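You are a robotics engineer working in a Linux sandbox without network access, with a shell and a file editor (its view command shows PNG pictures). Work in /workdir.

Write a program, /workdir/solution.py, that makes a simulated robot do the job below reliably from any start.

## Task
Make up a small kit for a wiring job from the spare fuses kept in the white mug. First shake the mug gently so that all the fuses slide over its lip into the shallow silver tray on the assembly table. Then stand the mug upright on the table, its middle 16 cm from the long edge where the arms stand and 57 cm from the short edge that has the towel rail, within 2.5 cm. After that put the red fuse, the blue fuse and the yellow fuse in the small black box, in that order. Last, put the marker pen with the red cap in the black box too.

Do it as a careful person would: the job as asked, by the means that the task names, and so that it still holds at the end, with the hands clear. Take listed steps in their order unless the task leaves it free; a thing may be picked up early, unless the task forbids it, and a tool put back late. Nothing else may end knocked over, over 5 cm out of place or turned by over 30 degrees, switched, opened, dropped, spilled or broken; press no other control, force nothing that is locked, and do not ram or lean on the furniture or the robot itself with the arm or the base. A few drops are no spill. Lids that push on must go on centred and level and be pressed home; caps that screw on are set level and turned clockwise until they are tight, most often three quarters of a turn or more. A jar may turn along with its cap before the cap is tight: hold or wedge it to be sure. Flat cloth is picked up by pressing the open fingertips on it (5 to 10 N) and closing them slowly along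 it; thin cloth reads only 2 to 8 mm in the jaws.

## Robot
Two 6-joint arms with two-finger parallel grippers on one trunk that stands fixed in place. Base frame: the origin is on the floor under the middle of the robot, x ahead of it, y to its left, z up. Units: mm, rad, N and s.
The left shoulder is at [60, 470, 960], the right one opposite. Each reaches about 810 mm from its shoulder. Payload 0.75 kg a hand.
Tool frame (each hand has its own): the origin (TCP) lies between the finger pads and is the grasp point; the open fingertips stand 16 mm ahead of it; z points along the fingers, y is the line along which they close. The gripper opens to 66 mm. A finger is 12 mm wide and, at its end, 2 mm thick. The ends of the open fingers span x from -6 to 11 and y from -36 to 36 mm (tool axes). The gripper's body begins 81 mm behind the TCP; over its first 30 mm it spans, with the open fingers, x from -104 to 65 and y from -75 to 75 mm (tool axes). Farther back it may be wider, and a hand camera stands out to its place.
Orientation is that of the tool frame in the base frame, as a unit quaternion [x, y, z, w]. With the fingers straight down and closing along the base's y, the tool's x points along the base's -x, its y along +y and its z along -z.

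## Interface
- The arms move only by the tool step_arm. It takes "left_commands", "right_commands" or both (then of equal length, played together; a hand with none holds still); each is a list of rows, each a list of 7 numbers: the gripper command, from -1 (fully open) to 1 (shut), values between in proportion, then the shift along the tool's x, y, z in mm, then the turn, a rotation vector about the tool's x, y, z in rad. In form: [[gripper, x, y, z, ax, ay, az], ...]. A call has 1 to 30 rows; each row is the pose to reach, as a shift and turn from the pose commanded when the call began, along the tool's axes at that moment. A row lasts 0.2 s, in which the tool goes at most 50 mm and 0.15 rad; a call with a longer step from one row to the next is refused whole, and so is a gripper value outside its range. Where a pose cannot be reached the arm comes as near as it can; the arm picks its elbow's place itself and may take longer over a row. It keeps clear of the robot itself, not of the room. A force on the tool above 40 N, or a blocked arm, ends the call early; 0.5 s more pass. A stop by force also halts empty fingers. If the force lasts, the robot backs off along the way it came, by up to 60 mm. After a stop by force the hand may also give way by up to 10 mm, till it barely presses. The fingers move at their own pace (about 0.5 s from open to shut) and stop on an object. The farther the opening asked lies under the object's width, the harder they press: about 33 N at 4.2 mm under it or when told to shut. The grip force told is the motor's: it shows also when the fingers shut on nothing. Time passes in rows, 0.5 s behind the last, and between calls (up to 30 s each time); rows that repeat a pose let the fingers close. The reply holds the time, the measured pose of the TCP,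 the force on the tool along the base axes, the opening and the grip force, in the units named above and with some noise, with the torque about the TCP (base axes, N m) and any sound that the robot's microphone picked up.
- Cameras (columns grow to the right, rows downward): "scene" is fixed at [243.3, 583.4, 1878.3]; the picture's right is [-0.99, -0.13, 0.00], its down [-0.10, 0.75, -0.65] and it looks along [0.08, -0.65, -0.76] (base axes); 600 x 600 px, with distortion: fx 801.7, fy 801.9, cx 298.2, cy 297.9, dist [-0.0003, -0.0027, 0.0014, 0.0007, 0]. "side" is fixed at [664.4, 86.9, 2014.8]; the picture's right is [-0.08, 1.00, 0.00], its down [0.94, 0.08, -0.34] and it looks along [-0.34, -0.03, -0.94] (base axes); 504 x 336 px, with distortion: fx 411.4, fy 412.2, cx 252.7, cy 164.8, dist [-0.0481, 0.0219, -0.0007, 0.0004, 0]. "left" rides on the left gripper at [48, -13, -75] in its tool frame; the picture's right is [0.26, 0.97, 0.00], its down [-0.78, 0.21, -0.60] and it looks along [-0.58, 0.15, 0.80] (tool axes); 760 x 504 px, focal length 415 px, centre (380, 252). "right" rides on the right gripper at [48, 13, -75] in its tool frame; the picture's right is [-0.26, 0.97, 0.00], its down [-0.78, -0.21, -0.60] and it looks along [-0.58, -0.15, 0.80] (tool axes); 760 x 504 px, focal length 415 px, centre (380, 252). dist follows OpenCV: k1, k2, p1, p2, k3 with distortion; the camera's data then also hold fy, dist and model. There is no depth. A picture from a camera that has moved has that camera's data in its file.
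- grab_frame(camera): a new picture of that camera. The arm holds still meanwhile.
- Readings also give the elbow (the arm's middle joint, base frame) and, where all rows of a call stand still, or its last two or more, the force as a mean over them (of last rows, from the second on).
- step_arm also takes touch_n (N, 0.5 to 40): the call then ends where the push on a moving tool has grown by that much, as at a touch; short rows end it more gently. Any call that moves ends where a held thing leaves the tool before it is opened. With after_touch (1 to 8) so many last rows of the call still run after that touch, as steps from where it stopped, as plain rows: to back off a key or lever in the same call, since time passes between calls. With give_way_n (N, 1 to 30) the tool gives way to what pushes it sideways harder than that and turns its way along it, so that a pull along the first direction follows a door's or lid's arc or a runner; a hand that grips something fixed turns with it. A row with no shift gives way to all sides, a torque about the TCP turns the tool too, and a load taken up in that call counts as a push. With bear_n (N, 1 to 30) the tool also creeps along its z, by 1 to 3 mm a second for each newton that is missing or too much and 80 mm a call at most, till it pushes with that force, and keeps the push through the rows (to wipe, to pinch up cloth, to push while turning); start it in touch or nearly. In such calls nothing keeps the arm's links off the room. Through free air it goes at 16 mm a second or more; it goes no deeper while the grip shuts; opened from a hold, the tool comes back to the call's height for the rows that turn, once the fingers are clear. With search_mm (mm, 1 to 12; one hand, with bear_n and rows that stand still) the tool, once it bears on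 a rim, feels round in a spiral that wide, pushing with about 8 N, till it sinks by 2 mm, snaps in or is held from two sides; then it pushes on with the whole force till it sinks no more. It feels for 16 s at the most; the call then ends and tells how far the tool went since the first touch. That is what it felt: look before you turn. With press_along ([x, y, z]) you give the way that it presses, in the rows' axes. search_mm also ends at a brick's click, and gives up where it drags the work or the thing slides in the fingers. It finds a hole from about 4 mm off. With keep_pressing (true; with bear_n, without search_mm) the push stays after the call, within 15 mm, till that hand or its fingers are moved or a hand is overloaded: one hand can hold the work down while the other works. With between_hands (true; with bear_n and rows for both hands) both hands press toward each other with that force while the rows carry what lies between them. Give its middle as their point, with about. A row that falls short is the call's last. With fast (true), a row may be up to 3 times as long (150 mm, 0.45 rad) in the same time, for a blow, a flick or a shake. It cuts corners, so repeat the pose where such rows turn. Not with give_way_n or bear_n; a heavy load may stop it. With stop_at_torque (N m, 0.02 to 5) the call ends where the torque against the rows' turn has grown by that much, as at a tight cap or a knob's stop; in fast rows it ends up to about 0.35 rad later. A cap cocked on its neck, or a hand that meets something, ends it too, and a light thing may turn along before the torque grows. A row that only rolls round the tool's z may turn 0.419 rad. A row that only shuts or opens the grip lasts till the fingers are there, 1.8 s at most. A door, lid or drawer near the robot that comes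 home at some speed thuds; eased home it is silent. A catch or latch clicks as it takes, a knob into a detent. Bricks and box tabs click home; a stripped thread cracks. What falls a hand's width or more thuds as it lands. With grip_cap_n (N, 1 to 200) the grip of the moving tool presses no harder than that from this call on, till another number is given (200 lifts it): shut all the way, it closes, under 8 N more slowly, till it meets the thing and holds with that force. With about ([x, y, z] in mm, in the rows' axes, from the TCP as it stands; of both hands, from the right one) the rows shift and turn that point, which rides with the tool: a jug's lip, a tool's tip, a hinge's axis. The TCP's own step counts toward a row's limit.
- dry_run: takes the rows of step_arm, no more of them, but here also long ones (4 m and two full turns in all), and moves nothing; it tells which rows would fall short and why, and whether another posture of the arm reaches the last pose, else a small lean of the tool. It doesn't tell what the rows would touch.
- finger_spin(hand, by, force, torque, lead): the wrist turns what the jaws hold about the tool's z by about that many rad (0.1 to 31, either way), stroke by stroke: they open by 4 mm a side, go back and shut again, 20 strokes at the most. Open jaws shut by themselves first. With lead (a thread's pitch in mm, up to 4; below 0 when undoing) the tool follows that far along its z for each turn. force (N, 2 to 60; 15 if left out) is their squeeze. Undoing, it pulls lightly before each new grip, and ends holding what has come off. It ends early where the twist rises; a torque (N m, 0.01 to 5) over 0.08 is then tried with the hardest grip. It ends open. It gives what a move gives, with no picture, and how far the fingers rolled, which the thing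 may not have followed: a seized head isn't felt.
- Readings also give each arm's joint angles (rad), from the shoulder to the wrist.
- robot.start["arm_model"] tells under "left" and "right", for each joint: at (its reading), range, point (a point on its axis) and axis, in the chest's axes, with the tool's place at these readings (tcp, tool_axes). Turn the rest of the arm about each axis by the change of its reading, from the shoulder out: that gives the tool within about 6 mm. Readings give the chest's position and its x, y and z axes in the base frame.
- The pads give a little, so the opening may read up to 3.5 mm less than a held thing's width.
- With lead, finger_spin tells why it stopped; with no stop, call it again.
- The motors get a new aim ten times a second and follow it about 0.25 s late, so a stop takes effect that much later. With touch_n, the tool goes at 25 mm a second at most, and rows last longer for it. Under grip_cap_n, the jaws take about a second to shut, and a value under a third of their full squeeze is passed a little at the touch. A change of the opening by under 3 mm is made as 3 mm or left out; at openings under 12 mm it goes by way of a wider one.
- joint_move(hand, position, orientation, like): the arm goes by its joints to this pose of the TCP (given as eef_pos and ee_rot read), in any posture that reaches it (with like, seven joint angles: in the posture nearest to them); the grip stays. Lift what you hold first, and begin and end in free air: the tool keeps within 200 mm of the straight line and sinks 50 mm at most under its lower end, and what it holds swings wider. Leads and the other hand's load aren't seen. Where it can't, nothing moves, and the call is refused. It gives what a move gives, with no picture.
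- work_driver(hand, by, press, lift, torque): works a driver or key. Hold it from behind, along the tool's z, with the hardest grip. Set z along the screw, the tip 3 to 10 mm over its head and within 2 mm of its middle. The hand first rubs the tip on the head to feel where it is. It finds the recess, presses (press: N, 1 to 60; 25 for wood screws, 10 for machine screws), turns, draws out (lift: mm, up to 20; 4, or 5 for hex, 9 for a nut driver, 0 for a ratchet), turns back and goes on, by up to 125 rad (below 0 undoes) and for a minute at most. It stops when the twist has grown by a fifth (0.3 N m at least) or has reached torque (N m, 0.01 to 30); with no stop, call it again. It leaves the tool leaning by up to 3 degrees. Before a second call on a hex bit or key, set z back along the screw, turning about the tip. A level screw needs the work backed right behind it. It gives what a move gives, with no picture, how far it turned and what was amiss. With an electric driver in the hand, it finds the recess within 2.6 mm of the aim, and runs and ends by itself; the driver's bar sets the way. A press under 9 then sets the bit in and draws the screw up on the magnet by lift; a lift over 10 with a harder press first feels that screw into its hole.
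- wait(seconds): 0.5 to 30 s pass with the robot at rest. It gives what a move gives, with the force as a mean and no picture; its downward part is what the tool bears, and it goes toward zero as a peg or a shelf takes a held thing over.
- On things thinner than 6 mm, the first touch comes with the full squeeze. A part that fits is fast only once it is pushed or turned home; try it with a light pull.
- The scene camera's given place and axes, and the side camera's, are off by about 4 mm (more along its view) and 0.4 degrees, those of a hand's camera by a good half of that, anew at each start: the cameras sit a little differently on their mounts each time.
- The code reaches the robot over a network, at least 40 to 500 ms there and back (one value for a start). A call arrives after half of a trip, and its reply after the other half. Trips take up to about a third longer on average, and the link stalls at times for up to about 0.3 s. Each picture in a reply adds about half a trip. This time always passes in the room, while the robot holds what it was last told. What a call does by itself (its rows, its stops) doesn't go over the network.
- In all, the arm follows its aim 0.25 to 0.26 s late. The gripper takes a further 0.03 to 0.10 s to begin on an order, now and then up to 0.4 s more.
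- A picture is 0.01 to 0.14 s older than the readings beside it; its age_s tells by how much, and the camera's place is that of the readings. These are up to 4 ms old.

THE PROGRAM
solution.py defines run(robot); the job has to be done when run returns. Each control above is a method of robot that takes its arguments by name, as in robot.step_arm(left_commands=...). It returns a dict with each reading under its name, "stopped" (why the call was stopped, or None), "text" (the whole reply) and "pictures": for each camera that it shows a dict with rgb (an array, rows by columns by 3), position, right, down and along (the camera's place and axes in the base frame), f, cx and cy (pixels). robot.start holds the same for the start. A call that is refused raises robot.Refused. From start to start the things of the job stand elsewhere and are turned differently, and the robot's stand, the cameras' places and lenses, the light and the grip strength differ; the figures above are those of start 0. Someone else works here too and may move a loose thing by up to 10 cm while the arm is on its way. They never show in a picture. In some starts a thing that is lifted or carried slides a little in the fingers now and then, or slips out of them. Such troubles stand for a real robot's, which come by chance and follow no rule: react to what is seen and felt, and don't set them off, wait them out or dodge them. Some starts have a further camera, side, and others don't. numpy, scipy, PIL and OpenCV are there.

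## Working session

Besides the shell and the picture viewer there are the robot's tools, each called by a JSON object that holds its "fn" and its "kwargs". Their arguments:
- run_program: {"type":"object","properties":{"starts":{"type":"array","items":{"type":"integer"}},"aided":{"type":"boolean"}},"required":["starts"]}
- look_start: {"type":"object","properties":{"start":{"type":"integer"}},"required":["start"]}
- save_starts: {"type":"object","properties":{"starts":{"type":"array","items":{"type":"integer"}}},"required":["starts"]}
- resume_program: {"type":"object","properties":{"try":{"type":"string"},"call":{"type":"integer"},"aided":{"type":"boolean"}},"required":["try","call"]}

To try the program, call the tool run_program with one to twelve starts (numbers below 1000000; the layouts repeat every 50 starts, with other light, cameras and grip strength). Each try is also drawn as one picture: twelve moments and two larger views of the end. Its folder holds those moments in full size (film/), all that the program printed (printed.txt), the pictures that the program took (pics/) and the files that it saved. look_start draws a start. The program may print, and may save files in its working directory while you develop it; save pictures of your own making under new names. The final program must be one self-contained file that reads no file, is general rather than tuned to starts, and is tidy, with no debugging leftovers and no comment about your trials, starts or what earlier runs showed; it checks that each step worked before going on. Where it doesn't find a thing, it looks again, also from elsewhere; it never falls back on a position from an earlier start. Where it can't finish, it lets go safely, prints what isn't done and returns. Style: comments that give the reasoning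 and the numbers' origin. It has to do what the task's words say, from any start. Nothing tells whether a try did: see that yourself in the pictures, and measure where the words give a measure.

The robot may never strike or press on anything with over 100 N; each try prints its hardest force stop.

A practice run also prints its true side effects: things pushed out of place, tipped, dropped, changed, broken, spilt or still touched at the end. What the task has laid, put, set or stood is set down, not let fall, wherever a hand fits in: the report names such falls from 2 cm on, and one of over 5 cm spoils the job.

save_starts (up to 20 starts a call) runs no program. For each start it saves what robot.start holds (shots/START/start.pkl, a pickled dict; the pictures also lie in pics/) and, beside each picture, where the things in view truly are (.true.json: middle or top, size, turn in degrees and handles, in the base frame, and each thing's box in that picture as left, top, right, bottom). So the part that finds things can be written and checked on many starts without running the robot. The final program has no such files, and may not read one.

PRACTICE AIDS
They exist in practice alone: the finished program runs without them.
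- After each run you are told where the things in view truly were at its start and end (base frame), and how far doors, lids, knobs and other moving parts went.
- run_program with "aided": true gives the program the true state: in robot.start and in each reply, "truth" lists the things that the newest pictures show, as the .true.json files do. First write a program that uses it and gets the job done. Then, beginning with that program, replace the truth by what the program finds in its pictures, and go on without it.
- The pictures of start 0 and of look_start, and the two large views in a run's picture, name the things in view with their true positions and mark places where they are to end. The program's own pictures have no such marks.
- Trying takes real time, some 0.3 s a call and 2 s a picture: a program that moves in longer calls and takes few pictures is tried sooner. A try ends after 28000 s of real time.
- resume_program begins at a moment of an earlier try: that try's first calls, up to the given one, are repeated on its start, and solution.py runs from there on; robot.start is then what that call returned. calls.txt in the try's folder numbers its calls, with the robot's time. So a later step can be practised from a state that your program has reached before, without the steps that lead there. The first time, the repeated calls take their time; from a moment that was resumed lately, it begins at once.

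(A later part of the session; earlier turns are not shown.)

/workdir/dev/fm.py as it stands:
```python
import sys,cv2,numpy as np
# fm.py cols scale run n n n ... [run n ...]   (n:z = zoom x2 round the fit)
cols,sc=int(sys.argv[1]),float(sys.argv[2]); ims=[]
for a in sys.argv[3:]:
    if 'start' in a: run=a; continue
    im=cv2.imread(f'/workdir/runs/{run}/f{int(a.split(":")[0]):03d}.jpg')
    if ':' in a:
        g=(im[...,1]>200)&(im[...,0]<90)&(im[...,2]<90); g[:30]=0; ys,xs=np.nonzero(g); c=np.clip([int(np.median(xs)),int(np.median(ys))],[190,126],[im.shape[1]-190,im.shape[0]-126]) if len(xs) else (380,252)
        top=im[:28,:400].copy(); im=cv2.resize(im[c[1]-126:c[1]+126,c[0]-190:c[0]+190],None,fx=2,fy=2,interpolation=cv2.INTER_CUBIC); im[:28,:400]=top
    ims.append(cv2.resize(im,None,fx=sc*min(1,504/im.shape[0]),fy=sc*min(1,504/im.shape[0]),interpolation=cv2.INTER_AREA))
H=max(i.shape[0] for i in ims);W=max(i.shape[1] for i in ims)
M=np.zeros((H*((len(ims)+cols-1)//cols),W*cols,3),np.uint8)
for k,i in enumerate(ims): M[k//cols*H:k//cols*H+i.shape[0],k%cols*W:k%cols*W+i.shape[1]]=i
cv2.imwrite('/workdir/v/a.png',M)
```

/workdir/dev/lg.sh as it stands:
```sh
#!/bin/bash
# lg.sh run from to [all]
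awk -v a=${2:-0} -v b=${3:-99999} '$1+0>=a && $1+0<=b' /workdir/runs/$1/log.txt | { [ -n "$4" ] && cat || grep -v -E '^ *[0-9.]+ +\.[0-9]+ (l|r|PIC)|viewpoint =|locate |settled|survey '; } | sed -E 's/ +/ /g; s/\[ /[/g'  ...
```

{"fn": "run_program", "kwargs": {"starts": [143,240,205,208,209,210,212,213,214,215,216,218], "aided": true}}

```text
start 143: the program ran to its end; ended at 618 s after 308 calls; force stops 0; side effects: none; picture: runs/034_start143/film.png
truly, at the start (base frame, mm): mug middle [462.0, 130.0, 967.0], turned -180.0 degrees; parts tray middle [512.0, -64.0, 935.0], turned 90.0 degrees; assembly table top [732.0, -223.0, 920.0], turned -90.0 degrees; fuse middle [482.0, 118.0, 931.0], turned -90.0 degrees; parts tray middle [455.0, -349.0, 947.0], turned -169.0 degrees; fuse middle [482.0, 143.0, 936.0], turned -90.0 degrees; fuse middle [482.0, 145.0, 943.0], turned -98.0 degrees; marker pen middle [362.0, -55.0, 929.0], turned -75.0 degrees; sponge middle [635.0, -400.0, 936.0]
truly, at the end (base frame, mm): mug middle [466.0, 118.0, 967.0], turned -171.0 degrees; parts tray middle [507.0, -72.0, 935.0], turned 88.0 degrees; assembly table top [732.0, -223.0, 920.0], turned -90.0 degrees; fuse middle [453.0, -347.0, 928.0], turned -170.0 degrees; parts tray middle [450.0, -353.0, 947.0], turned -171.0 degrees; fuse middle [491.0, -344.0, 928.0], turned -165.0 degrees; fuse middle [453.0, -382.0, 928.0], turned -179.0 degrees; marker pen middle [448.0, -357.0, 941.0], turned -29.0 degrees; sponge middle [635.0, -400.0, 936.0]
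truly, parts that move: cap tester pump handle turns from 0 (shut) to 35 (open) degrees: -0 at the start, -0 to -0 on the way, -0 at the end; cap tester bleed button slides from 0 (shut) to 6 (open) mm: -0 at the start, -0 to -0 on the way, -0 at the end; ring filer crank turns from 0 (shut) to 360 (open) degrees: 0 at the start, 0 to 0 on the way, 0 at the end
All done. setbacks 0
RESULT mug axis [ 4.8 -9. ] cpu 137 setbacks 0

start 240: the program ran to its end; ended at 669 s after 317 calls; force stops 0; side effects: none; picture: runs/034_start240/film.png
truly, at the start (base frame, mm): mug middle [412.0, 230.0, 967.0], turned -180.0 degrees; parts tray middle [474.0, 60.0, 935.0], turned 87.0 degrees; assembly table top [682.0, -123.0, 920.0], turned -90.0 degrees; fuse middle [432.0, 218.0, 931.0], turned -90.0 degrees; parts tray middle [414.0, -179.0, 947.0], turned -111.0 degrees; fuse middle [432.0, 243.0, 936.0], turned -90.0 degrees; fuse middle [432.0, 245.0, 943.0], turned -98.0 degrees; marker pen middle [306.0, 77.0, 929.0], turned -123.0 degrees; sponge middle [585.0, -300.0, 936.0]; spanner middle [575.0, 120.0, 923.0], turned -86.0 degrees
truly, at the end (base frame, mm): mug middle [416.0, 217.0, 967.0], turned -169.0 degrees; parts tray middle [466.0, 57.0, 935.0], turned 87.0 degrees; assembly table top [682.0, -123.0, 920.0], turned -90.0 degrees; fuse middle [430.0, -173.0, 928.0], turned 55.0 degrees; parts tray middle [418.0, -171.0, 947.0], turned -114.0 degrees; fuse middle [397.0, -136.0, 928.0], turned 44.0 degrees; fuse middle [443.0, -145.0, 928.0], turned 56.0 degrees; marker pen middle [417.0, -167.0, 940.0], turned 103.0 degrees; radiator cap middle [570.0, 535.0, 935.0], turned -10.0 degrees; cap tester pump handle middle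 [656.0, 620.0, 1063.0], turned to -0.0 degrees (shut 0.0, open 35.0); sponge middle [585.0, -300.0, 936.0]; cap tester bleed button middle [634.0, 664.0, 941.0], slid to -0.0 (shut 0.0, open 6.0)
truly, parts that move: cap tester pump handle turns from 0 (shut) to 35 (open) degrees: -0 at the start, -0 to -0 on the way, -0 at the end; cap tester bleed button slides from 0 (shut) to 6 (open) mm: -0 at the start, -0 to -0 on the way, -0 at the end; ring filer crank turns from 0 (shut) to 360 (open) degrees: 0 at the start, 0 to 0 on the way, 0 at the end
All done. setbacks 1
RESULT mug axis [ 4.7 -9.4] cpu 148 setbacks 1

start 205: the program ran to its end; ended at 757 s after 368 calls; force stops 0; side effects: none; picture: runs/034_start205/film.png
truly, at the start (base frame, mm): mug middle [462.0, 130.0, 967.0], turned -180.0 degrees; parts tray middle [470.0, -75.0, 935.0], turned 108.0 degrees; assembly table top [732.0, -223.0, 920.0], turned -90.0 degrees; fuse middle [482.0, 118.0, 931.0], turned -90.0 degrees; parts tray middle [464.0, -280.0, 947.0], turned -65.0 degrees; fuse middle [482.0, 143.0, 936.0], turned -90.0 degrees; fuse middle [482.0, 145.0, 943.0], turned -98.0 degrees; marker pen middle [348.0, -147.0, 929.0], turned -96.0 degrees; radiator cap middle [620.0, 435.0, 935.0], turned -10.0 degrees; sponge middle [635.0, -400.0, 936.0]; cap tester pump handle middle [706.0, 520.0, 1063.0], turned to -0.0 degrees (shut 0.0, open 35.0)
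truly, at the end (base frame, mm): mug middle [468.0, 117.0, 967.0], turned -140.0 degrees; parts tray middle [462.0, -81.0, 935.0], turned 108.0 degrees; assembly table top [732.0, -223.0, 920.0], turned -90.0 degrees; fuse middle [460.0, -277.0, 928.0], turned 104.0 degrees; parts tray middle [463.0, -277.0, 947.0], turned -64.0 degrees; fuse middle [474.0, -316.0, 928.0], turned -168.0 degrees; fuse middle [475.0, -230.0, 928.0], turned -21.0 degrees; marker pen middle [467.0, -273.0, 941.0], turned -23.0 degrees; radiator cap middle [620.0, 435.0, 935.0], turned -10.0 degrees; sponge middle [635.0, -400.0, 936.0]; cap tester pump handle middle [706.0, 520.0, 1063.0], turned to -0.0 degrees (shut 0.0, open 35.0)
truly, parts that move: cap tester pump handle turns from 0 (shut) to 35 (open) degrees: -0 at the start, -0 to -0 on the way, -0 at the end; cap tester bleed button slides from 0 (shut) to 6 (open) mm: -0 at the start, -0 to -0 on the way, -0 at the end; ring filer crank turns from 0 (shut) to 360 (open) degrees: 0 at the start, 0 to 0 on the way, 0 at the end
All done. setbacks 0
RESULT mug axis [ 2.6 -0.8] cpu 163 setbacks 0

start 208: the program ran to its end; ended at 765 s after 309 calls; force stops 0; side effects: none; picture: runs/034_start208/film.png
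truly, at the start (base frame, mm): mug middle [412.0, 130.0, 967.0], turned -180.0 degrees; parts tray middle [452.0, -1.0, 935.0], turned -17.0 degrees; assembly table top [682.0, -223.0, 920.0], turned -90.0 degrees; fuse middle [432.0, 118.0, 931.0], turned -90.0 degrees; parts tray middle [436.0, -316.0, 947.0], turned 162.0 degrees; fuse middle [432.0, 143.0, 936.0], turned -90.0 degrees; fuse middle [432.0, 145.0, 943.0], turned -98.0 degrees; marker pen middle [326.0, -153.0, 929.0], turned -170.0 degrees; sponge middle [585.0, -400.0, 936.0]; spanner middle [575.0, 20.0, 923.0], turned -86.0 degrees; fuel injector middle [575.0, -170.0, 995.0], turned -90.0 degrees
truly, at the end (base frame, mm): mug middle [419.0, 119.0, 967.0], turned -152.0 degrees; parts tray middle [457.0, -3.0, 935.0], turned -17.0 degrees; assembly table top [682.0, -223.0, 920.0], turned -90.0 degrees; fuse middle [440.0, -323.0, 928.0], turned -26.0 degrees; parts tray middle [442.0, -321.0, 947.0], turned 162.0 degrees; fuse middle [471.0, -355.0, 928.0], turned -142.0 degrees; fuse middle [421.0, -289.0, 928.0], turned -145.0 degrees; marker pen middle [441.0, -321.0, 941.0], turned -158.0 degrees; radiator cap middle [570.0, 435.0, 935.0], turned -10.0 degrees; sponge middle [585.0, -400.0, 936.0]; cap tester pump handle middle [656.0, 520.0, 1063.0], turned to -0.0 degrees (shut 0.0, open 35.0); cap tester bleed button middle [634.0, 564.0, 941.0], slid to -0.0 (shut 0.0, open 6.0); fuel injector middle [575.0, -170.0, 995.0], turned -90.0 degrees
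truly, parts that move: cap tester pump handle turns from 0 (shut) to 35 (open) degrees: -0 at the start, -0 to -0 on the way, -0 at the end; cap tester bleed button slides from 0 (shut) to 6 (open) mm: -0 at the start, -0 to -0 on the way, -0 at the end; ring filer crank turns from 0 (shut) to 360 (open) degrees: 0 at the start, 0 to 0 on the way, 0 at the end
All done. setbacks 1
RESULT mug axis [ 5.8 -2.1] cpu 172 setbacks 1

start 209: the program ran to its end; ended at 534 s after 252 calls; force stops 0; side effects: none; picture: runs/034_start209/film.png
truly, at the start (base frame, mm): mug middle [362.0, 180.0, 967.0], turned -180.0 degrees; parts tray middle [404.0, -40.0, 935.0], turned -80.0 degrees; assembly table top [632.0, -173.0, 920.0], turned -90.0 degrees; fuse middle [382.0, 168.0, 931.0], turned -90.0 degrees; parts tray middle [280.0, -279.0, 947.0], turned -160.0 degrees; fuse middle [382.0, 193.0, 936.0], turned -90.0 degrees; fuse middle [382.0, 195.0, 943.0], turned -98.0 degrees; marker pen middle [271.0, -44.0, 929.0], turned -87.0 degrees; sponge middle [535.0, -350.0, 936.0]; spanner middle [525.0, 70.0, 923.0], turned -86.0 degrees; fuel injector middle [525.0, -120.0, 995.0], turned -90.0 degrees; piston middle [620.0, -230.0, 972.0], turned -70.0 degrees; fitted oil filter middle [650.0, 40.0, 1028.0], turned -90.0 degrees
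truly, at the end (base frame, mm): mug middle [368.0, 175.0, 967.0], turned -148.0 degrees; parts tray middle [403.0, -37.0, 935.0], turned -81.0 degrees; assembly table top [632.0, -173.0, 920.0], turned -90.0 degrees; fuse middle [289.0, -268.0, 928.0], turned -62.0 degrees; parts tray middle [281.0, -276.0, 947.0], turned -160.0 degrees; fuse middle [302.0, -301.0, 928.0], turned -153.0 degrees; fuse middle [261.0, -256.0, 938.0], turned -167.0 degrees; marker pen middle [285.0, -272.0, 941.0], turned -117.0 degrees; sponge middle [535.0, -350.0, 936.0]; piston middle [620.0, -230.0, 972.0], turned -70.0 degrees
truly, parts that move: cap tester pump handle turns from 0 (shut) to 35 (open) degrees: -0 at the start, -0 to -0 on the way, -0 at the end; cap tester bleed button slides from 0 (shut) to 6 (open) mm: -0 at the start, -0 to -0 on the way, -0 at the end; ring filer crank turns from 0 (shut) to 360 (open) degrees: 0 at the start, 0 to 0 on the way, 0 at the end
All done. setbacks 1
RESULT mug axis [4.1 5.1] cpu 127 setbacks 1

start 210: the program ran to its end; ended at 508 s after 240 calls; force stops 0; side effects: none; picture: runs/034_start210/film.png
truly, at the start (base frame, mm): mug middle [412.0, 130.0, 967.0], turned -180.0 degrees; parts tray middle [452.0, -9.0, 935.0], turned 94.0 degrees; assembly table top [682.0, -223.0, 920.0], turned -90.0 degrees; fuse middle [432.0, 118.0, 931.0], turned -90.0 degrees; parts tray middle [441.0, -285.0, 947.0], turned 124.0 degrees; fuse middle [432.0, 143.0, 936.0], turned -90.0 degrees; fuse middle [432.0, 145.0, 943.0], turned -98.0 degrees; marker pen middle [297.0, 14.0, 929.0], turned 86.0 degrees; sponge middle [585.0, -400.0, 936.0]; spanner middle [575.0, 20.0, 923.0], turned -86.0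 degrees; fuel injector middle [575.0, -170.0, 995.0], turned -90.0 degrees; radiator cap middle [570.0, 435.0, 935.0], turned -10.0 degrees
truly, at the end (base frame, mm): mug middle [416.0, 128.0, 967.0], turned -164.0 degrees; parts tray middle [449.0, -7.0, 935.0], turned 95.0 degrees; assembly table top [682.0, -223.0, 920.0], turned -90.0 degrees; fuse middle [443.0, -283.0, 928.0], turned 16.0 degrees; parts tray middle [441.0, -285.0, 947.0], turned 124.0 degrees; fuse middle [427.0, -249.0, 928.0], turned -64.0 degrees; fuse middle [456.0, -315.0, 928.0], turned 24.0 degrees; marker pen middle [443.0, -286.0, 941.0], turned 81.0 degrees; radiator cap middle [570.0, 435.0, 935.0], turned -10.0 degrees; sponge middle [585.0, -400.0, 936.0]; cap tester pump handle middle [656.0, 520.0, 1063.0], turned to -0.0 degrees (shut 0.0, open 35.0); cap tester bleed button middle [634.0, 564.0, 941.0], slid to -0.0 (shut 0.0, open 6.0); fuel injector middle [575.0, -170.0, 995.0], turned -90.0 degrees
truly, parts that move: cap tester pump handle turns from 0 (shut) to 35 (open) degrees: -0 at the start, -0 to -0 on the way, -0 at the end; cap tester bleed button slides from 0 (shut) to 6 (open) mm: -0 at the start, -0 to -0 on the way, -0 at the end; ring filer crank turns from 0 (shut) to 360 (open) degrees: 0 at the start, 0 to 0 on the way, 0 at the end
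All done. setbacks 0
RESULT mug axis [4.3 3.2] cpu 113 setbacks 0

start 212: the program ran to its end; ended at 611 s after 295 calls; force stops 0; side effects: none; picture: runs/034_start212/film.png
truly, at the start (base frame, mm): mug middle [362.0, 180.0, 967.0], turned -180.0 degrees; parts tray middle [351.0, 25.0, 935.0], turned 93.0 degrees; fuse middle [382.0, 168.0, 931.0], turned -90.0 degrees; parts tray middle [405.0, -203.0, 947.0], turned 21.0 degrees; fuse middle [382.0, 193.0, 936.0], turned -90.0 degrees; fuse middle [382.0, 195.0, 943.0], turned -98.0 degrees; marker pen middle [255.0, -60.0, 929.0], turned -86.0 degrees; sponge middle [535.0, -350.0, 936.0]; spanner middle [525.0, 70.0, 923.0], turned -86.0 degrees; fitted oil filter middle [650.0, 40.0, 1028.0], turned -90.0 degrees; test port plug middle [650.0, 125.0, 973.0], turned -90.0 degrees; fuel injector middle [525.0, -120.0, 995.0], turned -90.0 degrees; piston middle [620.0, -230.0, 972.0], turned -70.0 degrees; radiator cap middle [520.0, 485.0, 935.0], turned -10.0 degrees
truly, at the end (base frame, mm): mug middle [372.0, 177.0, 967.0], turned -175.0 degrees; parts tray middle [354.0, 26.0, 935.0], turned 94.0 degrees; fuse middle [403.0, -193.0, 928.0], turned -58.0 degrees; parts tray middle [406.0, -202.0, 947.0], turned 21.0 degrees; fuse middle [412.0, -234.0, 928.0], turned 20.0 degrees; fuse middle [438.0, -225.0, 933.0], turned 29.0 degrees; marker pen middle [399.0, -202.0, 941.0], turned -114.0 degrees; radiator cap middle [520.0, 485.0, 935.0], turned -10.0 degrees; cap tester pump handle middle [606.0, 570.0, 1063.0], turned to -0.0 degrees (shut 0.0, open 35.0); sponge middle [535.0, -350.0, 936.0]; cap tester bleed button middle [584.0, 614.0, 941.0], slid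 to -0.0 (shut 0.0, open 6.0); radiator cap middle [670.0, 485.0, 935.0], turned 10.0 degrees; piston middle [620.0, -230.0, 972.0], turned -70.0 degrees
truly, parts that move: cap tester pump handle turns from 0 (shut) to 35 (open) degrees: -0 at the start, -0 to -0 on the way, -0 at the end; cap tester bleed button slides from 0 (shut) to 6 (open) mm: -0 at the start, -0 to -0 on the way, -0 at the end; ring filer crank turns from 0 (shut) to 360 (open) degrees: 0 at the start, 0 to 0 on the way, 0 at the end
All done. setbacks 1
RESULT mug axis [10.9 -1.3] cpu 154 setbacks 1

start 213: the program ran to its end; ended at 473 s after 240 calls; force stops 0; side effects: none; picture: runs/034_start213/film.png
truly, at the start (base frame, mm): mug middle [412.0, 180.0, 967.0], turned -180.0 degrees; parts tray middle [438.0, -34.0, 935.0], turned 95.0 degrees; assembly table top [682.0, -173.0, 920.0], turned -90.0 degrees; fuse middle [432.0, 168.0, 931.0], turned -90.0 degrees; parts tray middle [377.0, -256.0, 947.0], turned -70.0 degrees; fuse middle [432.0, 195.0, 943.0], turned -98.0 degrees; marker pen middle [307.0, -9.0, 929.0], turned 129.0 degrees; sponge middle [585.0, -350.0, 936.0]; spanner middle [575.0, 70.0, 923.0], turned -86.0 degrees
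truly, at the end (base frame, mm): mug middle [418.0, 176.0, 967.0], turned -174.0 degrees; parts tray middle [432.0, -35.0, 935.0], turned 93.0 degrees; assembly table top [682.0, -173.0, 920.0], turned -90.0 degrees; fuse middle [394.0, -265.0, 928.0], turned 19.0 degrees; parts tray middle [392.0, -251.0, 947.0], turned -70.0 degrees; fuse middle [381.0, -220.0, 928.0], turned 18.0 degrees; fuse middle [431.0, -262.0, 928.0], turned 99.0 degrees; marker pen middle [386.0, -244.0, 941.0], turned -114.0 degrees; radiator cap middle [570.0, 485.0, 935.0], turned -10.0 degrees; sponge middle [585.0, -350.0, 936.0]; cap tester pump handle middle [656.0, 570.0, 1063.0], turned to -0.0 degrees (shut 0.0, open 35.0); cap tester bleed button middle [634.0, 614.0, 941.0], slid to -0.0 (shut 0.0, open 6.0)
truly, parts that move: cap tester pump handle turns from 0 (shut) to 35 (open) degrees: -0 at the start, -0 to -0 on the way, -0 at the end; cap tester bleed button slides from 0 (shut) to 6 (open) mm: -0 at the start, -0 to -0 on the way, -0 at the end; ring filer crank turns from 0 (shut) to 360 (open) degrees: 0 at the start, 0 to 0 on the way, 0 at the end
All done. setbacks 0
RESULT mug axis [ 6.9 -2. ] cpu 117 setbacks 0

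start 214: the program ran to its end; ended at 512 s after 237 calls; force stops 0; side effects: none; picture: runs/034_start214/film.png
truly, at the start (base frame, mm): mug middle [362.0, 180.0, 967.0], turned -180.0 degrees; parts tray middle [417.0, 34.0, 935.0], turned 108.0 degrees; assembly table top [632.0, -173.0, 920.0], turned -90.0 degrees; fuse middle [382.0, 168.0, 931.0], turned -90.0 degrees; parts tray middle [371.0, -259.0, 947.0], turned 149.0 degrees; fuse middle [382.0, 193.0, 936.0], turned -90.0 degrees; fuse middle [382.0, 195.0, 943.0], turned -98.0 degrees; marker pen middle [265.0, -57.0, 929.0], turned 69.0 degrees; sponge middle [535.0, -350.0, 936.0]; spanner middle [525.0, 70.0, 923.0], turned -86.0 degrees; test port plug middle [650.0, 125.0, 973.0], turned -90.0 degrees; fitted oil filter middle [650.0, 40.0, 1028.0], turned -90.0 degrees; piston middle [620.0, -230.0, 972.0], turned -70.0 degrees; radiator cap middle [520.0, 485.0, 935.0], turned -10.0 degrees
truly, at the end (base frame, mm): mug middle [368.0, 176.0, 967.0], turned -158.0 degrees; parts tray middle [422.0, 32.0, 935.0], turned 107.0 degrees; assembly table top [632.0, -173.0, 920.0], turned -90.0 degrees; fuse middle [367.0, -269.0, 928.0], turned 143.0 degrees; parts tray middle [372.0, -261.0, 947.0], turned 150.0 degrees; fuse middle [390.0, -239.0, 928.0], turned 51.0 degrees; fuse middle [388.0, -310.0, 928.0], turned -159.0 degrees; marker pen middle [369.0, -264.0, 941.0], turned 11.0 degrees; radiator cap middle [520.0, 485.0, 935.0], turned -10.0 degrees; sponge middle [535.0, -350.0, 936.0]; piston middle [620.0, -230.0, 972.0], turned -70.0 degrees
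truly, parts that move: cap tester pump handle turns from 0 (shut) to 35 (open) degrees: -0 at the start, -0 to -0 on the way, -0 at the end; cap tester bleed button slides from 0 (shut) to 6 (open) mm: -0 at the start, -0 to -0 on the way, -0 at the end; ring filer crank turns from 0 (shut) to 360 (open) degrees: 0 at the start, 0 to 0 on the way, 0 at the end
All done. setbacks 0
RESULT mug axis [5.6 3.1] cpu 112 setbacks 0

start 215: the program ran to its end; ended at 653 s after 308 calls; force stops 0; side effects: none; picture: runs/034_start215/film.png
truly, at the start (base frame, mm): mug middle [412.0, 130.0, 967.0], turned -180.0 degrees; parts tray middle [444.0, 4.0, 935.0], turned -3.0 degrees; assembly table top [682.0, -223.0, 920.0], turned -90.0 degrees; fuse middle [432.0, 118.0, 931.0], turned -90.0 degrees; parts tray middle [336.0, -317.0, 947.0], turned -8.0 degrees; fuse middle [432.0, 143.0, 936.0], turned -90.0 degrees; fuse middle [432.0, 145.0, 943.0], turned -98.0 degrees; marker pen middle [307.0, -151.0, 929.0], turned -86.0 degrees; sponge middle [585.0, -400.0, 936.0]; spanner middle [575.0, 20.0, 923.0], turned -86.0 degrees; fuel injector middle [575.0, -170.0, 995.0], turned -90.0 degrees
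truly, at the end (base frame, mm): mug middle [415.0, 121.0, 967.0], turned -170.0 degrees; parts tray middle [440.0, -6.0, 935.0], turned -3.0 degrees; assembly table top [682.0, -223.0, 920.0], turned -90.0 degrees; fuse middle [333.0, -309.0, 928.0], turned -16.0 degrees; parts tray middle [338.0, -308.0, 947.0], turned -8.0 degrees; fuse middle [376.0, -303.0, 928.0], turned -180.0 degrees; fuse middle [331.0, -281.0, 936.0], turned 180.0 degrees; marker pen middle [331.0, -313.0, 946.0], turned 130.0 degrees; radiator cap middle [570.0, 435.0, 935.0], turned -10.0 degrees; sponge middle [585.0, -400.0, 936.0]; cap tester pump handle middle [656.0, 520.0, 1063.0], turned to -0.0 degrees (shut 0.0, open 35.0); cap tester bleed button middle [634.0, 564.0, 941.0], slid to -0.0 (shut 0.0, open 6.0); fuel injector middle [575.0, -170.0, 995.0], turned -90.0 degrees
truly, parts that move: cap tester pump handle turns from 0 (shut) to 35 (open) degrees: -0 at the start, -0 to -0 on the way, -0 at the end; cap tester bleed button slides from 0 (shut) to 6 (open) mm: -0 at the start, -0 to -0 on the way, -0 at the end; ring filer crank turns from 0 (shut) to 360 (open) degrees: 0 at the start, 0 to 0 on the way, 0 at the end
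All done. setbacks 1
RESULT mug axis [ 3.7 -5.7] cpu 140 setbacks 1

start 216: the program ran to its end; ended at 777 s after 350 calls; force stops 0; side effects: none; picture: runs/034_start216/film.png
truly, at the start (base frame, mm): mug middle [362.0, 180.0, 967.0], turned -180.0 degrees; parts tray middle [380.0, 10.0, 935.0], turned -90.0 degrees; assembly table top [632.0, -173.0, 920.0], turned -90.0 degrees; fuse middle [382.0, 168.0, 931.0], turned -90.0 degrees; parts tray middle [316.0, -262.0, 947.0], turned 69.0 degrees; fuse middle [382.0, 193.0, 936.0], turned -90.0 degrees; fuse middle [382.0, 195.0, 943.0], turned -98.0 degrees; marker pen middle [283.0, 14.0, 929.0], turned 104.0 degrees; sponge middle [535.0, -350.0, 936.0]; spanner middle [525.0, 70.0, 923.0], turned -86.0 degrees; test port plug middle [650.0, 125.0, 973.0], turned -90.0 degrees; fitted oil filter middle [650.0, 40.0, 1028.0], turned -90.0 degrees; radiator cap middle [520.0, 485.0, 935.0], turned -10.0 degrees; piston middle [620.0, -230.0, 972.0], turned -70.0 degrees
truly, at the end (base frame, mm): mug middle [368.0, 174.0, 967.0], turned -165.0 degrees; parts tray middle [380.0, 11.0, 935.0], turned -90.0 degrees; assembly table top [632.0, -173.0, 920.0], turned -90.0 degrees; fuse middle [300.0, -269.0, 938.0], turned 40.0 degrees; parts tray middle [314.0, -260.0, 947.0], turned 69.0 degrees; fuse middle [325.0, -246.0, 928.0], turned 54.0 degrees; fuse middle [323.0, -295.0, 928.0], turned 26.0 degrees; marker pen middle [316.0, -249.0, 955.0], turned 24.0 degrees; radiator cap middle [520.0, 485.0, 935.0], turned -10.0 degrees; sponge middle [535.0, -350.0, 936.0]; piston middle [620.0, -230.0, 972.0], turned -70.0 degrees
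truly, parts that move: cap tester pump handle turns from 0 (shut) to 35 (open) degrees: -0 at the start, -0 to -0 on the way, -0 at the end; cap tester bleed button slides from 0 (shut) to 6 (open) mm: -0 at the start, -0 to -0 on the way, -0 at the end; ring filer crank turns from 0 (shut) to 360 (open) degrees: 0 at the start, 0 to 0 on the way, 0 at the end
All done. setbacks 5
RESULT mug axis [ 6.4 -1.1] cpu 147 setbacks 5

start 218: the program ran to its end; ended at 474 s after 248 calls; force stops 0; side effects: none; picture: runs/034_start218/film.png
truly, at the start (base frame, mm): mug middle [462.0, 80.0, 967.0], turned 180.0 degrees; parts tray middle [489.0, -84.0, 935.0], turned 104.0 degrees; assembly table top [732.0, -273.0, 920.0], turned -90.0 degrees; fuse middle [482.0, 68.0, 931.0], turned -90.0 degrees; parts tray middle [452.0, -406.0, 947.0], turned 51.0 degrees; fuse middle [482.0, 92.0, 936.0], turned -90.0 degrees; fuse middle [482.0, 95.0, 943.0], turned -98.0 degrees; marker pen middle [365.0, -55.0, 929.0], turned -76.0 degrees; radiator cap middle [620.0, 385.0, 935.0], turned -10.0 degrees; cap tester pump handle middle [706.0, 470.0, 1063.0], turned to -0.0 degrees (shut 0.0, open 35.0); fuel injector middle [625.0, -220.0, 995.0], turned -90.0 degrees
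truly, at the end (base frame, mm): mug middle [461.0, 81.0, 967.0], turned 176.0 degrees; parts tray middle [493.0, -78.0, 935.0], turned 105.0 degrees; assembly table top [732.0, -273.0, 920.0], turned -90.0 degrees; fuse middle [453.0, -405.0, 928.0], turned -127.0 degrees; parts tray middle [451.0, -409.0, 947.0], turned 51.0 degrees; fuse middle [435.0, -450.0, 938.0], turned -68.0 degrees; fuse middle [482.0, -423.0, 928.0], turned -128.0 degrees; marker pen middle [453.0, -409.0, 941.0], turned -166.0 degrees; sponge middle [635.0, -450.0, 936.0]; radiator cap middle [620.0, 385.0, 935.0], turned -10.0 degrees; cap tester pump handle middle [706.0, 470.0, 1063.0], turned to -0.0 degrees (shut 0.0, open 35.0); cap tester bleed button middle [684.0, 514.0, 941.0], slid to -0.0 (shut 0.0, open 6.0); fuel injector middle [625.0, -220.0, 995.0], turned -90.0 degrees
truly, parts that move: cap tester pump handle turns from 0 (shut) to 35 (open) degrees: -0 at the start, -0 to -0 on the way, -0 at the end; cap tester bleed button slides from 0 (shut) to 6 (open) mm: -0 at the start, -0 to -0 on the way, -0 at the end; ring filer crank turns from 0 (shut) to 360 (open) degrees: 0 at the start, 0 to 0 on the way, 0 at the end
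All done. setbacks 0
RESULT mug axis [-0.  -0.3] cpu 111 setbacks 0
```

```bash
cd /workdir && cat > dev/sb.sh <<'E'
#!/bin/bash
for r in /workdir/runs/$1_start*; do o=$(awk '/PRINT Setback|heard/ {print; next} /MOVED/ {gsub(/[][,]/," "); dx=$4-$9; dy=$5-$10; if (dx*dx+dy*dy>100 || $13>3) print}' $r/log.txt | sed -E 's/ +/ /g; s/\.0 / /g' | cut -c1-${W:-130} | head -${2:-8}); [ -n "$o" ] && { echo "== $(basename $r)"; echo "$o"; }; done
E
chmod +x dev/sb.sh; dev/sb.sh 034
```

```text
== 034_start143
 269.8 MOVED tray 512 -66 935 90 -> 466 -141 935 90 0
 613.6 MOVED tray 465 -135 935 90 -> 507 -72 935 88 0
== 034_start205
 306.4 MOVED tray 470 -75 935 108 -> 447 -89 935 108 0
 750.3 MOVED tray 447 -89 935 108 -> 462 -81 935 108 0
== 034_start208
 441.4 PRINT Setback: a finger landed beside the blue fuse on something else
== 034_start209
 430.9 MOVED pen 271 -44 929 -87 -> 309 -11 929 -86 0
 430.9 PRINT Setback: the pen isn't where it was
== 034_start212
 161.6 PRINT Setback: a finger landed beside the red fuse on something else
== 034_start215
 384.6 MOVED tray 447 5 935 -3 -> 414 -55 935 -3 0
 494.1 MOVED pen 307 -151 929 -86 -> 296 -100 929 -87 0
 508.5 PRINT Setback: the fingers didn't close on the pen alone
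 647.5 MOVED tray 414 -55 935 -3 -> 440 -6 935 -3 0
== 034_start216
 53 PRINT Setback: the fingers missed the handle
 81.2 PRINT Setback: the mug isn't where it was
 108.1 PRINT Setback: the mug isn't where it was
 137.1 PRINT Setback: the mug isn't where it was
 164.2 PRINT Setback: the mug isn't where it was
== 034_start240
 369.4 MOVED tray 475 59 935 87 -> 426 21 935 87 0
 414 PRINT Setback: the right arm was stopped: stopped in row 6 (right hand): the held thing left the tool; the commanded pose is 
 664 MOVED tray 427 25 935 87 -> 466 57 935 87 0
```

```bash
cd /workdir && W=170 dev/lg.sh 034_start216 15 200 all | grep -E "#|Setback|handle|press|set_op|take_mug|mug_cost| w (0|[0-9]|1[0-9])\.[0-9] " | head -60; W=170 dev/lg.sh 034_start240 395 445 all | grep -v -E "PIC|viewpoint" | head -40
```

```text
 15.8 #6 refine corner [231.9 732.5 917.7] h -2 tilt [0.9 -1.8] q 0.83 seen 0.63 ERR [11.9 -17.5 -2.3] yaw -1.5 ttilt 0 0.4s
 20.2 #7 search mug [384.6 177.7 920. ] h 178 tilt [0. 0.] q 0.79 seen 0.87 ERR [3.6 -2.3 0.5] yaw -1.9 ttilt 0 1.3s
 20.2 #8 search tray [384.2 7.9 920. ] h 90 tilt [0. 0.] q 0.93 seen 0.78 ERR [4.2 -2.1 0. ] yaw 0.3 ttilt 0 0.5s
 20.2 take_mug [0. 0. 0.]
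 20.2 handle = Plan(0.0 at [312.7 181.7 976. ] h -92 p 30 open 30) 
 20.2 mug_cost = 3.8 
 20.2 handle = Plan(0.3 at [312.6 178.3 976. ] h 88 p 30 open 30) 
 20.2 mug_cost = 10.2 
 26.8 #9 search mug [370.8 179.6 919. ] h 177 tilt [-1.6 1.8] q 0.73 seen 0.90 ERR [-10.2 -0.4 -0.5] yaw -3.3 ttilt 0 0.7s
 26.8 handle = Plan(0.0 at [299.1 185.6 975. ] h -93 p 30 open 30) 
 35.2 #10 refine mug [391.1 207.8 940.6] h 181 tilt [-2.6 2.3] q 0.64 seen 0.25 ERR [10.1 27.8 21.1] yaw 1.0 ttilt 0 0.6s
 38.6 #11 refine mug [392.1 205.8 945.1] h 183 tilt [-2.9 2.2] q 0.74 seen 0.35 ERR [11.1 25.8 25.6] yaw 3.4 ttilt 0 0.7s
 51.1 press = 0.4 | off [1.1 0.4 0.2]
 53.0 .27 l 4 [321.7 203.5 1001.7] F [-7. 4. 1.] w 0.0 26.1 J [-14 229 97] 
 53.0 PRINT Setback: the fingers missed the handle
 54.7 .28 l 4 [322. 203.4 1001.8] F [-7. 4. 1.] w 0.0 25.8 J [-14 229 97] 
 58.1 .29 l 13 [317.9 278.8 1033.8] F [1. -3. -9.] w 0.0 25.8 J [-24 226 128] 
 64.0 .31 l 16 [301.9 471.6 1158.4] F [2. -2. -7.] w 0.0 25.8 J [-34 158 189] 
 64.0 #12 search mug [385. 176.5 920. ] h 182 tilt [0. 0.] q 0.80 seen 0.87 ERR [3.1 -2.8 0.5] yaw -2.2 ttilt 0 0.9s
 64.0 #13 search tray [384.2 8.2 920. ] h 90 tilt [0. 0.] q 0.93 seen 0.78 ERR [4.2 -1.8 0. ] yaw 0.1 ttilt 0 0.6s
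 64.0 take_mug [-0.4 1.2 0. ]
 64.0 handle = Plan(0.0 at [313. 173.9 976. ] h -87 p 30 open 30) 
 64.0 mug_cost = 3.5 
 64.0 handle = Plan(0.0 at [313.2 170.5 976. ] h -267 p 30 open 30) 
 64.0 mug_cost = 10.0 
 70.4 .34 l 9 [293.9 235.2 1058.4] F [-0. 1. 7.] w 0.0 25.7 J [-30 193 119] 
 72.4 #14 search mug [371.6 178.3 918.2] h 181 tilt [-1.1 1.5] q 0.78 seen 0.90 ERR [-10.4 -1. -1.3] yaw -2.6 ttilt 0 1.0s
 72.4 handle = Plan(0.4 at [299.6 178.3 974.2] h -89 p 30 open 30) 
 81.2 #15 refine mug [396.1 181.3 924.9] h 184 tilt [-2.2 -0.1] q 0.51 seen 0.33 ERR [14.1 2. 5.4] yaw -0.3 ttilt 0 0.5s
 81.2 PRINT Setback: the mug isn't where it was
 91.4 #16 search mug [385. 176.5 920. ] h 182 tilt [0. 0.] q 0.80 seen 0.87 ERR [3.1 -2.8 0.5] yaw -2.2 ttilt 0 1.1s
 91.4 #17 search tray [384.3 8. 920. ] h 90 tilt [0. 0.] q 0.93 seen 0.78 ERR [4.3 -2. 0. ] yaw 0.2 ttilt 0 0.4s
 91.4 take_mug [-0.4 1.1 0. ]
 91.4 handle = Plan(0.0 at [313. 176.5 976. ] h -89 p 30 open 30) 
 91.4 mug_cost = 3.5 
 91.4 handle = Plan(0.0 at [313.1 173. 976. ] h -269 p 30 open 30) 
 91.4 mug_cost = 9.7 
 99.6 #18 search mug [374.9 178.8 917.8] h 182 tilt [-1.1 1.9] q 0.79 seen 0.90 ERR [-7. -0.5 -1.7] yaw -2.1 ttilt 0 0.7s
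 99.6 handle = Plan(0.7 at [302.9 178.2 973.8] h -88 p 30 open 30) 
 108.1 #19 refine mug [403.6 175.1 920.2] h 182 tilt [-1.2 1.2] q 0.50 seen 0.35 ERR [21.6 -4.3 0.7] yaw -1.8 ttilt 0 0.6s
 108.1 PRINT Setback: the mug isn't where it was
 118.5 #20 search mug [385. 176.5 920. ] h 182 tilt [0. 0.] q 0.79 seen 0.87 ERR [3. -2.8 0.5] yaw -2.2 ttilt 0 1.2s
 118.5 #21 search tray [384.2 8.1 920. ] h 90 tilt [0. 0.] q 0.94 seen 0.78 ERR [4.2 -1.9 0. ] yaw 0.2 ttilt 0 0.6s
 118.5 take_mug [-0.4 1.2 0. ]
 118.5 handle = Plan(0.0 at [313. 175.9 976. ] h -88 p 30 open 30) 
 118.5 mug_cost = 3.5 
 118.5 handle = Plan(0.0 at [313.1 172.4 976. ] h -268 p 30 open 30) 
 118.5 mug_cost = 9.7 
 127.4 #22 search mug [371.9 180. 915.6] h 178 tilt [0.2 2.5] q 0.79 seen 0.90 ERR [-10. 0.7 -3.9] yaw -5.6 ttilt 0 0.8s
 127.4 handle = Plan(0.9 at [300. 183.8 971.6] h -92 p 30 open 30) 
 137.1 #23 refine mug [361.5 215.8 918.2] h 178 tilt [-0.2 2.6] q 0.54 seen 0.28 ERR [-20.4 36.5 -1.3] yaw -6.4 ttilt 0 0.5s
 137.1 PRINT Setback: the mug isn't where it was
 147.6 #24 search mug [385. 176.5 920. ] h 182 tilt [0. 0.] q 0.79 seen 0.87 ERR [3.1 -2.8 0.5] yaw -2.2 ttilt 0 0.9s
 147.6 #25 search tray [384.2 8.1 920. ] h 90 tilt [0. 0.] q 0.94 seen 0.78 ERR [4.2 -1.9 0. ] yaw 0.2 ttilt 0 0.5s
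 147.6 take_mug [-0.4 1.2 0. ]
 147.6 handle = Plan(0.0 at [313.1 180.2 976. ] h -92 p 30 open 30) 
 147.6 mug_cost = 3.8 
 147.6 handle = Plan(0.3 at [313. 176.8 976. ] h 88 p 30 open 30) 
 147.6 mug_cost = 10.1 
 155.9 #26 search mug [374.3 179.5 917.8] h 182 tilt [-1.4 1.9] q 0.78 seen 0.90 ERR [-7.6 0.2 -1.7] yaw -2.3 ttilt 0 0.7s
 396.6 .184 r 4 [398.1 52.1 981.3] F [-14. -18. -1.] w 6.6 33.5 J [63 103 100] 
 398.2 .185 r 5 [400.4 63.5 980.4] F [-15. -20. 0.] w 6.6 33.1 J [66 99 98] 
 399.5 .186 r 3 [400.8 65.1 980.2] F [12. 12. 16.] w 6.6 33.4 J [66 99 97] 
 400.6 .187 r 2 [401. 65.6 980.2] F [10. 10. 15.] w 6.6 33.1 J [66 99 97] 
 402.3 .188 r 5 [400.2 65.3 981.2] F [-10. -13. 1.] w 6.6 33.1 J [66 98 98] 
 403.6 .189 r 3 [400.9 66.2 980.4] F [7. 8. 9.] w 6.6 32.7 J [66 99 97] 
 403.6 press = 38.0 | off [1.6 1.8 38.2]
 404.8 .190 r 3 [400.6 66.3 980.4] F [-16. -21. 0.] w 6.6 32.8 J [67 96 100] 
 408.3 .191 r 14 [417.2 42.6 980.8] F [17. 21. 4.] w 6.6 33.0 J [64 101 101] 
 410.0 .192 r 5 [418.7 40.4 982.1] F [-4. -4. -8.] w 6.6 33.4 J [64 100 102] 
 411.7 .193 r 5 [417.9 40.5 999.4] F [-1. -2. -10.] w 6.6 33.3 J [64 96 107] 
 414.0 .194 r 8 [416.5 13.5 1031.7] F [-6. -5. -2.] w 0.0 23.8 J [54 102 111] stopped in row 6 (right hand): the held thing left the tool; 
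 414.0 PRINT Setback: the right arm was stopped: stopped in row 6 (right hand): the held thing left the tool; the commanded pose is now the measured one
 414.0 recover 
 415.7 .195 l 4 [298.1 472.7 1166.7] F [-1. -1. 1.] w 33.9 0.0 J [-35 157 190] 
 417.2 .196 r 4 [416.5 13.7 1032. ] F [-3. -4. -1.] w 0.0 23.7 J [54 102 111] 
 417.2 box_up yellow fuse
 417.2 fuses_in box
 417.2 locate right box
 419.5 .197 r 8 [386.6 -194.5 1079.5] F [17. 15. 7.] w 0.0 23.6 J [32 108 184] 
 421.4 .198 r 4 [386.3 -195.7 1079.7] F [10. 9. 1.] w 66.1 0.0 J [32 108 184] 
 421.4 #63 search box [412.5 -163.9 916.4] h 65 tilt [1.9 -0.3] q 0.90 seen 0.78 ERR [-5.5 6.1 -3.1] yaw -0.5 ttilt 0 0.4s
 421.4 #64 find_fuse red fuse [417.5 -162.3 933.1] h 233 tilt [1.5 1. ] q 0.92 seen 0.84 ERR [-8.7 4.1 5. ] yaw 1.2 ttilt 0 2.3s
 421.4 #65 find_fuse blue fuse [386.3 -124.9 929.1] h 224 tilt [-0.9 -0.4] q 0.78 seen 0.84 ERR [-7.5 5.7 1.2] yaw 0.7 ttilt 0 2.4s
 421.4 find_fuse yellow fuse None
 421.4 fuses_in = red fuse blue fuse 
 421.4 TRUE fuses [([431.0, -170.0, 928.0], 52.0, 0), ([398.0, -135.0, 928.0], 43.0, 0), ([394.0, -10.0, 928.0], 178.0, 180)]
 421.4 fetch_fuse yellow fuse
 421.4 fuses_in tray
 421.4 locate right tray
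 429.1 .200 r 6 [384.2 -59.3 1067.4] F [-8. -10. -3.] w 66.1 0.1 J [47 90 157] 
 429.1 #66 search tray [417.5 23.6 916.8] h 87 tilt [2.6 -0.7] q 0.90 seen 0.78 ERR [-8.5 2.6 -3.2] yaw 0.2 ttilt 0 0.5s
 429.1 find_fuse red fuse None
 429.1 find_fuse blue fuse None
 429.1 #67 find_fuse yellow fuse [386.6 0.9 925.7] h 177 tilt [1.2 2.6] q 0.86 seen 0.84 ERR [-7.8 4.9 -2.4] yaw -0.9 ttilt 180 2.1s
 429.1 fuses_in = yellow fuse 
 429.1 TRUE fuses [([431.0, -170.0, 928.0], 52.0, 0), ([398.0, -135.0, 928.0], 43.0, 0), ([394.0, -10.0, 928.0], 178.0, 180)]
 429.1 get_at yellow fuse yellow fuse
 429.1 grasp = Plan(3.6 at [390.1 -5.3 938.9] h -3 p 70 open 48) 
 429.1 fingertip = Plan(1.0 at [386.4 -1. 946.1] h 85 p 60 open 0) 
```

```bash
cd /workdir && python dev/fm.py 3 0.8 034_start216 9 10 11 15 19 23 && W=170 dev/lg.sh 034_start240 369 398 all | grep -v -E "PIC|viewpoint" | head -40;  W=170 dev/lg.sh 034_start216 155 230 all | grep -E "#|Setback|handle|press|set_op|take_mug|mug_cost| w (0|[0-9]|1[0-9])\.[0-9] " | head -20
```

```text
 369.4 .174 r 4 [368.9 -176.2 1084.9] F [-10. -8. -7.] w 65.8 0.0 J [32 105 187] 
 369.4 MOVED tray [475.0, 59.0, 935.0] 87.0 -> [426.0, 21.0, 935.0] 87.0 0
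 369.4 #56 search box [416.5 -163.4 919.6] h 66 tilt [1.1 1.9] q 0.90 seen 0.77 ERR [-1.5 6.6 0.1] yaw 0.4 ttilt 0 0.6s
 369.4 #57 find_fuse red fuse [421.3 -159.7 937.3] h 233 tilt [2.5 -0.6] q 0.91 seen 0.84 ERR [-4.9 6.7 9.2] yaw 1.1 ttilt 0 2.2s
 369.4 #58 find_fuse blue fuse [391.4 -123.9 934.4] h 223 tilt [-0. -1.5] q 0.89 seen 0.84 ERR [-2.5 6.7 6.5] yaw 0.2 ttilt 0 2.2s
 369.4 find_fuse yellow fuse None
 369.4 fuses_in = red fuse blue fuse 
 369.4 TRUE fuses [([431.0, -170.0, 928.0], 52.0, 0), ([398.0, -135.0, 928.0], 43.0, 0), ([394.0, 59.0, 940.0], 75.0, 90)]
 369.4 fetch_fuse yellow fuse
 369.4 fuses_in tray
 369.4 locate right tray
 376.8 .176 r 5 [360.3 -47.7 1066.9] F [-9. -14. -7.] w 65.8 0.0 J [45 93 157] 
 376.8 #59 search tray [424.9 24.2 920.2] h 87 tilt [2. 2.3] q 0.87 seen 0.73 ERR [-1.1 3.2 0.2] yaw -0.3 ttilt 0 0.5s
 376.8 find_fuse red fuse None
 376.8 find_fuse blue fuse None
 376.8 #60 find_fuse yellow fuse [393.5 64.8 935.6] h 76 tilt [23.8 85.5] q 0.81 seen 0.69 ERR [-0.6 5.8 1.6] yaw 0.6 ttilt 90 2.3s
 376.8 fuses_in = yellow fuse 
 376.8 TRUE fuses [([431.0, -170.0, 928.0], 52.0, 0), ([398.0, -135.0, 928.0], 43.0, 0), ([394.0, 59.0, 940.0], 75.0, 90)]
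 376.8 get_at yellow fuse yellow fuse
 376.8 grasp = Plan(14.8 at [395.8 54.8 945.4] h -258 p 50 open 24) 
 376.8 fingertip = Plan(1.5 at [393.4 61.4 950.4] h 88 p 55 open 0) 
 376.8 grasp = Plan(18.7 at [401.9 73.6 943.3] h 46 p 70 open 24) 
 376.8 fingertip = Plan(27.9 at [394.9 75. 950.4] h -81 p 55 open 0) 
 376.8 draw_out right yellow fuse Plan(1.5 at [393.4 61.4 950.4] h 88 p 55 open 0) [18.3 -23.8 -0. ]
 376.8 steer right yellow fuse Plan(1.5 at [393.4 61.4 950.4] h 88 p 55 open 44) 70 35
 387.4 .178 r 8 [395.8 12.5 1019.5] F [4. 4. 7.] w 65.8 0.1 J [50 112 108] 
 389.1 .179 r 4 [396.3 12.3 1016.8] F [-1. -1. 3.] w 43.8 0.1 J [50 113 107] 
 390.6 .180 r 4 [395.2 24.6 1010.7] F [-16. -17. -7.] w 43.8 0.0 J [53 110 106] 
 390.6 #61 refine yellow fuse [399.6 66.5 934. ] h 74 tilt [27.8 81.6] q 0.92 seen 0.74 ERR [5.1 7.3 0. ] yaw -0.9 ttilt 90 0.7s
 393.8 .182 r 7 [397.6 51.3 980.6] F [-14. -19. -3.] w 43.8 0.0 J [63 103 100] 
 393.8 #62 refine yellow fuse [399.7 67.8 935.5] h 74 tilt [29.7 80.7] q 0.85 seen 0.72 ERR [5.1 8.6 1.5] yaw -1.3 ttilt 90 0.6s
 393.8 steer = [399.3 64.4 950.2] [] 
 396.6 .184 r 4 [398.1 52.1 981.3] F [-14. -18. -1.] w 6.6 33.5 J [63 103 100] 
 155.9 #26 search mug [374.3 179.5 917.8] h 182 tilt [-1.4 1.9] q 0.78 seen 0.90 ERR [-7.6 0.2 -1.7] yaw -2.3 ttilt 0 0.7s
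 155.9 handle = Plan(0.8 at [302.3 179.1 973.8] h -88 p 30 open 30) 
 164.2 #27 refine mug [402.9 175.2 921.1] h 179 tilt [-1.5 1.2] q 0.51 seen 0.36 ERR [21. -4.1 1.6] yaw -4.6 ttilt 0 0.6s
 164.2 PRINT Setback: the mug isn't where it was
 174.5 #28 search mug [385. 176.5 920. ] h 182 tilt [0. 0.] q 0.80 seen 0.87 ERR [3.1 -2.8 0.5] yaw -2.2 ttilt 0 1.4s
 174.5 #29 search tray [384.2 8.1 920. ] h 90 tilt [0. 0.] q 0.93 seen 0.78 ERR [4.2 -1.9 0. ] yaw 0.2 ttilt 0 0.8s
 174.5 take_mug [-0.4 1.2 0. ]
 174.5 handle = Plan(0.0 at [313. 176.1 976. ] h -88 p 30 open 30) 
 174.5 mug_cost = 3.5 
 174.5 handle = Plan(0.0 at [313.1 172.6 976. ] h -268 p 30 open 30) 
 174.5 mug_cost = 9.7 
 183.9 #30 search mug [373.3 178.8 920.6] h 187 tilt [-2.7 0.7] q 0.88 seen 0.76 ERR [-8.6 -0.5 1.1] yaw 2.8 ttilt 0 0.8s
 183.9 handle = Plan(1.5 at [301.6 172. 976.6] h -83 p 30 open 30) 
 191.5 #31 refine mug [392.5 185.1 937.9] h 185 tilt [-3.4 -0.7] q 0.90 seen 0.38 ERR [10.6 5.8 18.4] yaw 1.0 ttilt 0 0.5s
 194.9 #32 refine mug [392.8 185.5 936.2] h 184 tilt [-3.2 -1.3] q 0.91 seen 0.35 ERR [10.8 6.2 16.7] yaw -0.2 ttilt 0 0.6s
 205.9 press = -0.3 | off [-0.6 -0.4 0.2]
 207.8 .101 l 4 [321.5 180.3 994.1] F [-7. 5. 2.] w 11.3 32.9 J [-10 228 89] 
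 211.3 .102 l 13 [320.1 182.6 1042.6] F [3. -3. -13.] w 9.6 32.5 J [-19 217 97] 
 211.3 #33 refine mug [391.5 187.4 984.3] h -175 tilt [-5.8 7.2] q 0.77 seen 0.19 ERR [10.8 7.4 23.8] yaw -3.8 ttilt 9 0.6s
 214.4 .104 l 4 [321.2 186.2 1050.4] F [9. -4. -8.] w 9.6 33.3 J [-23 213 92] 
```

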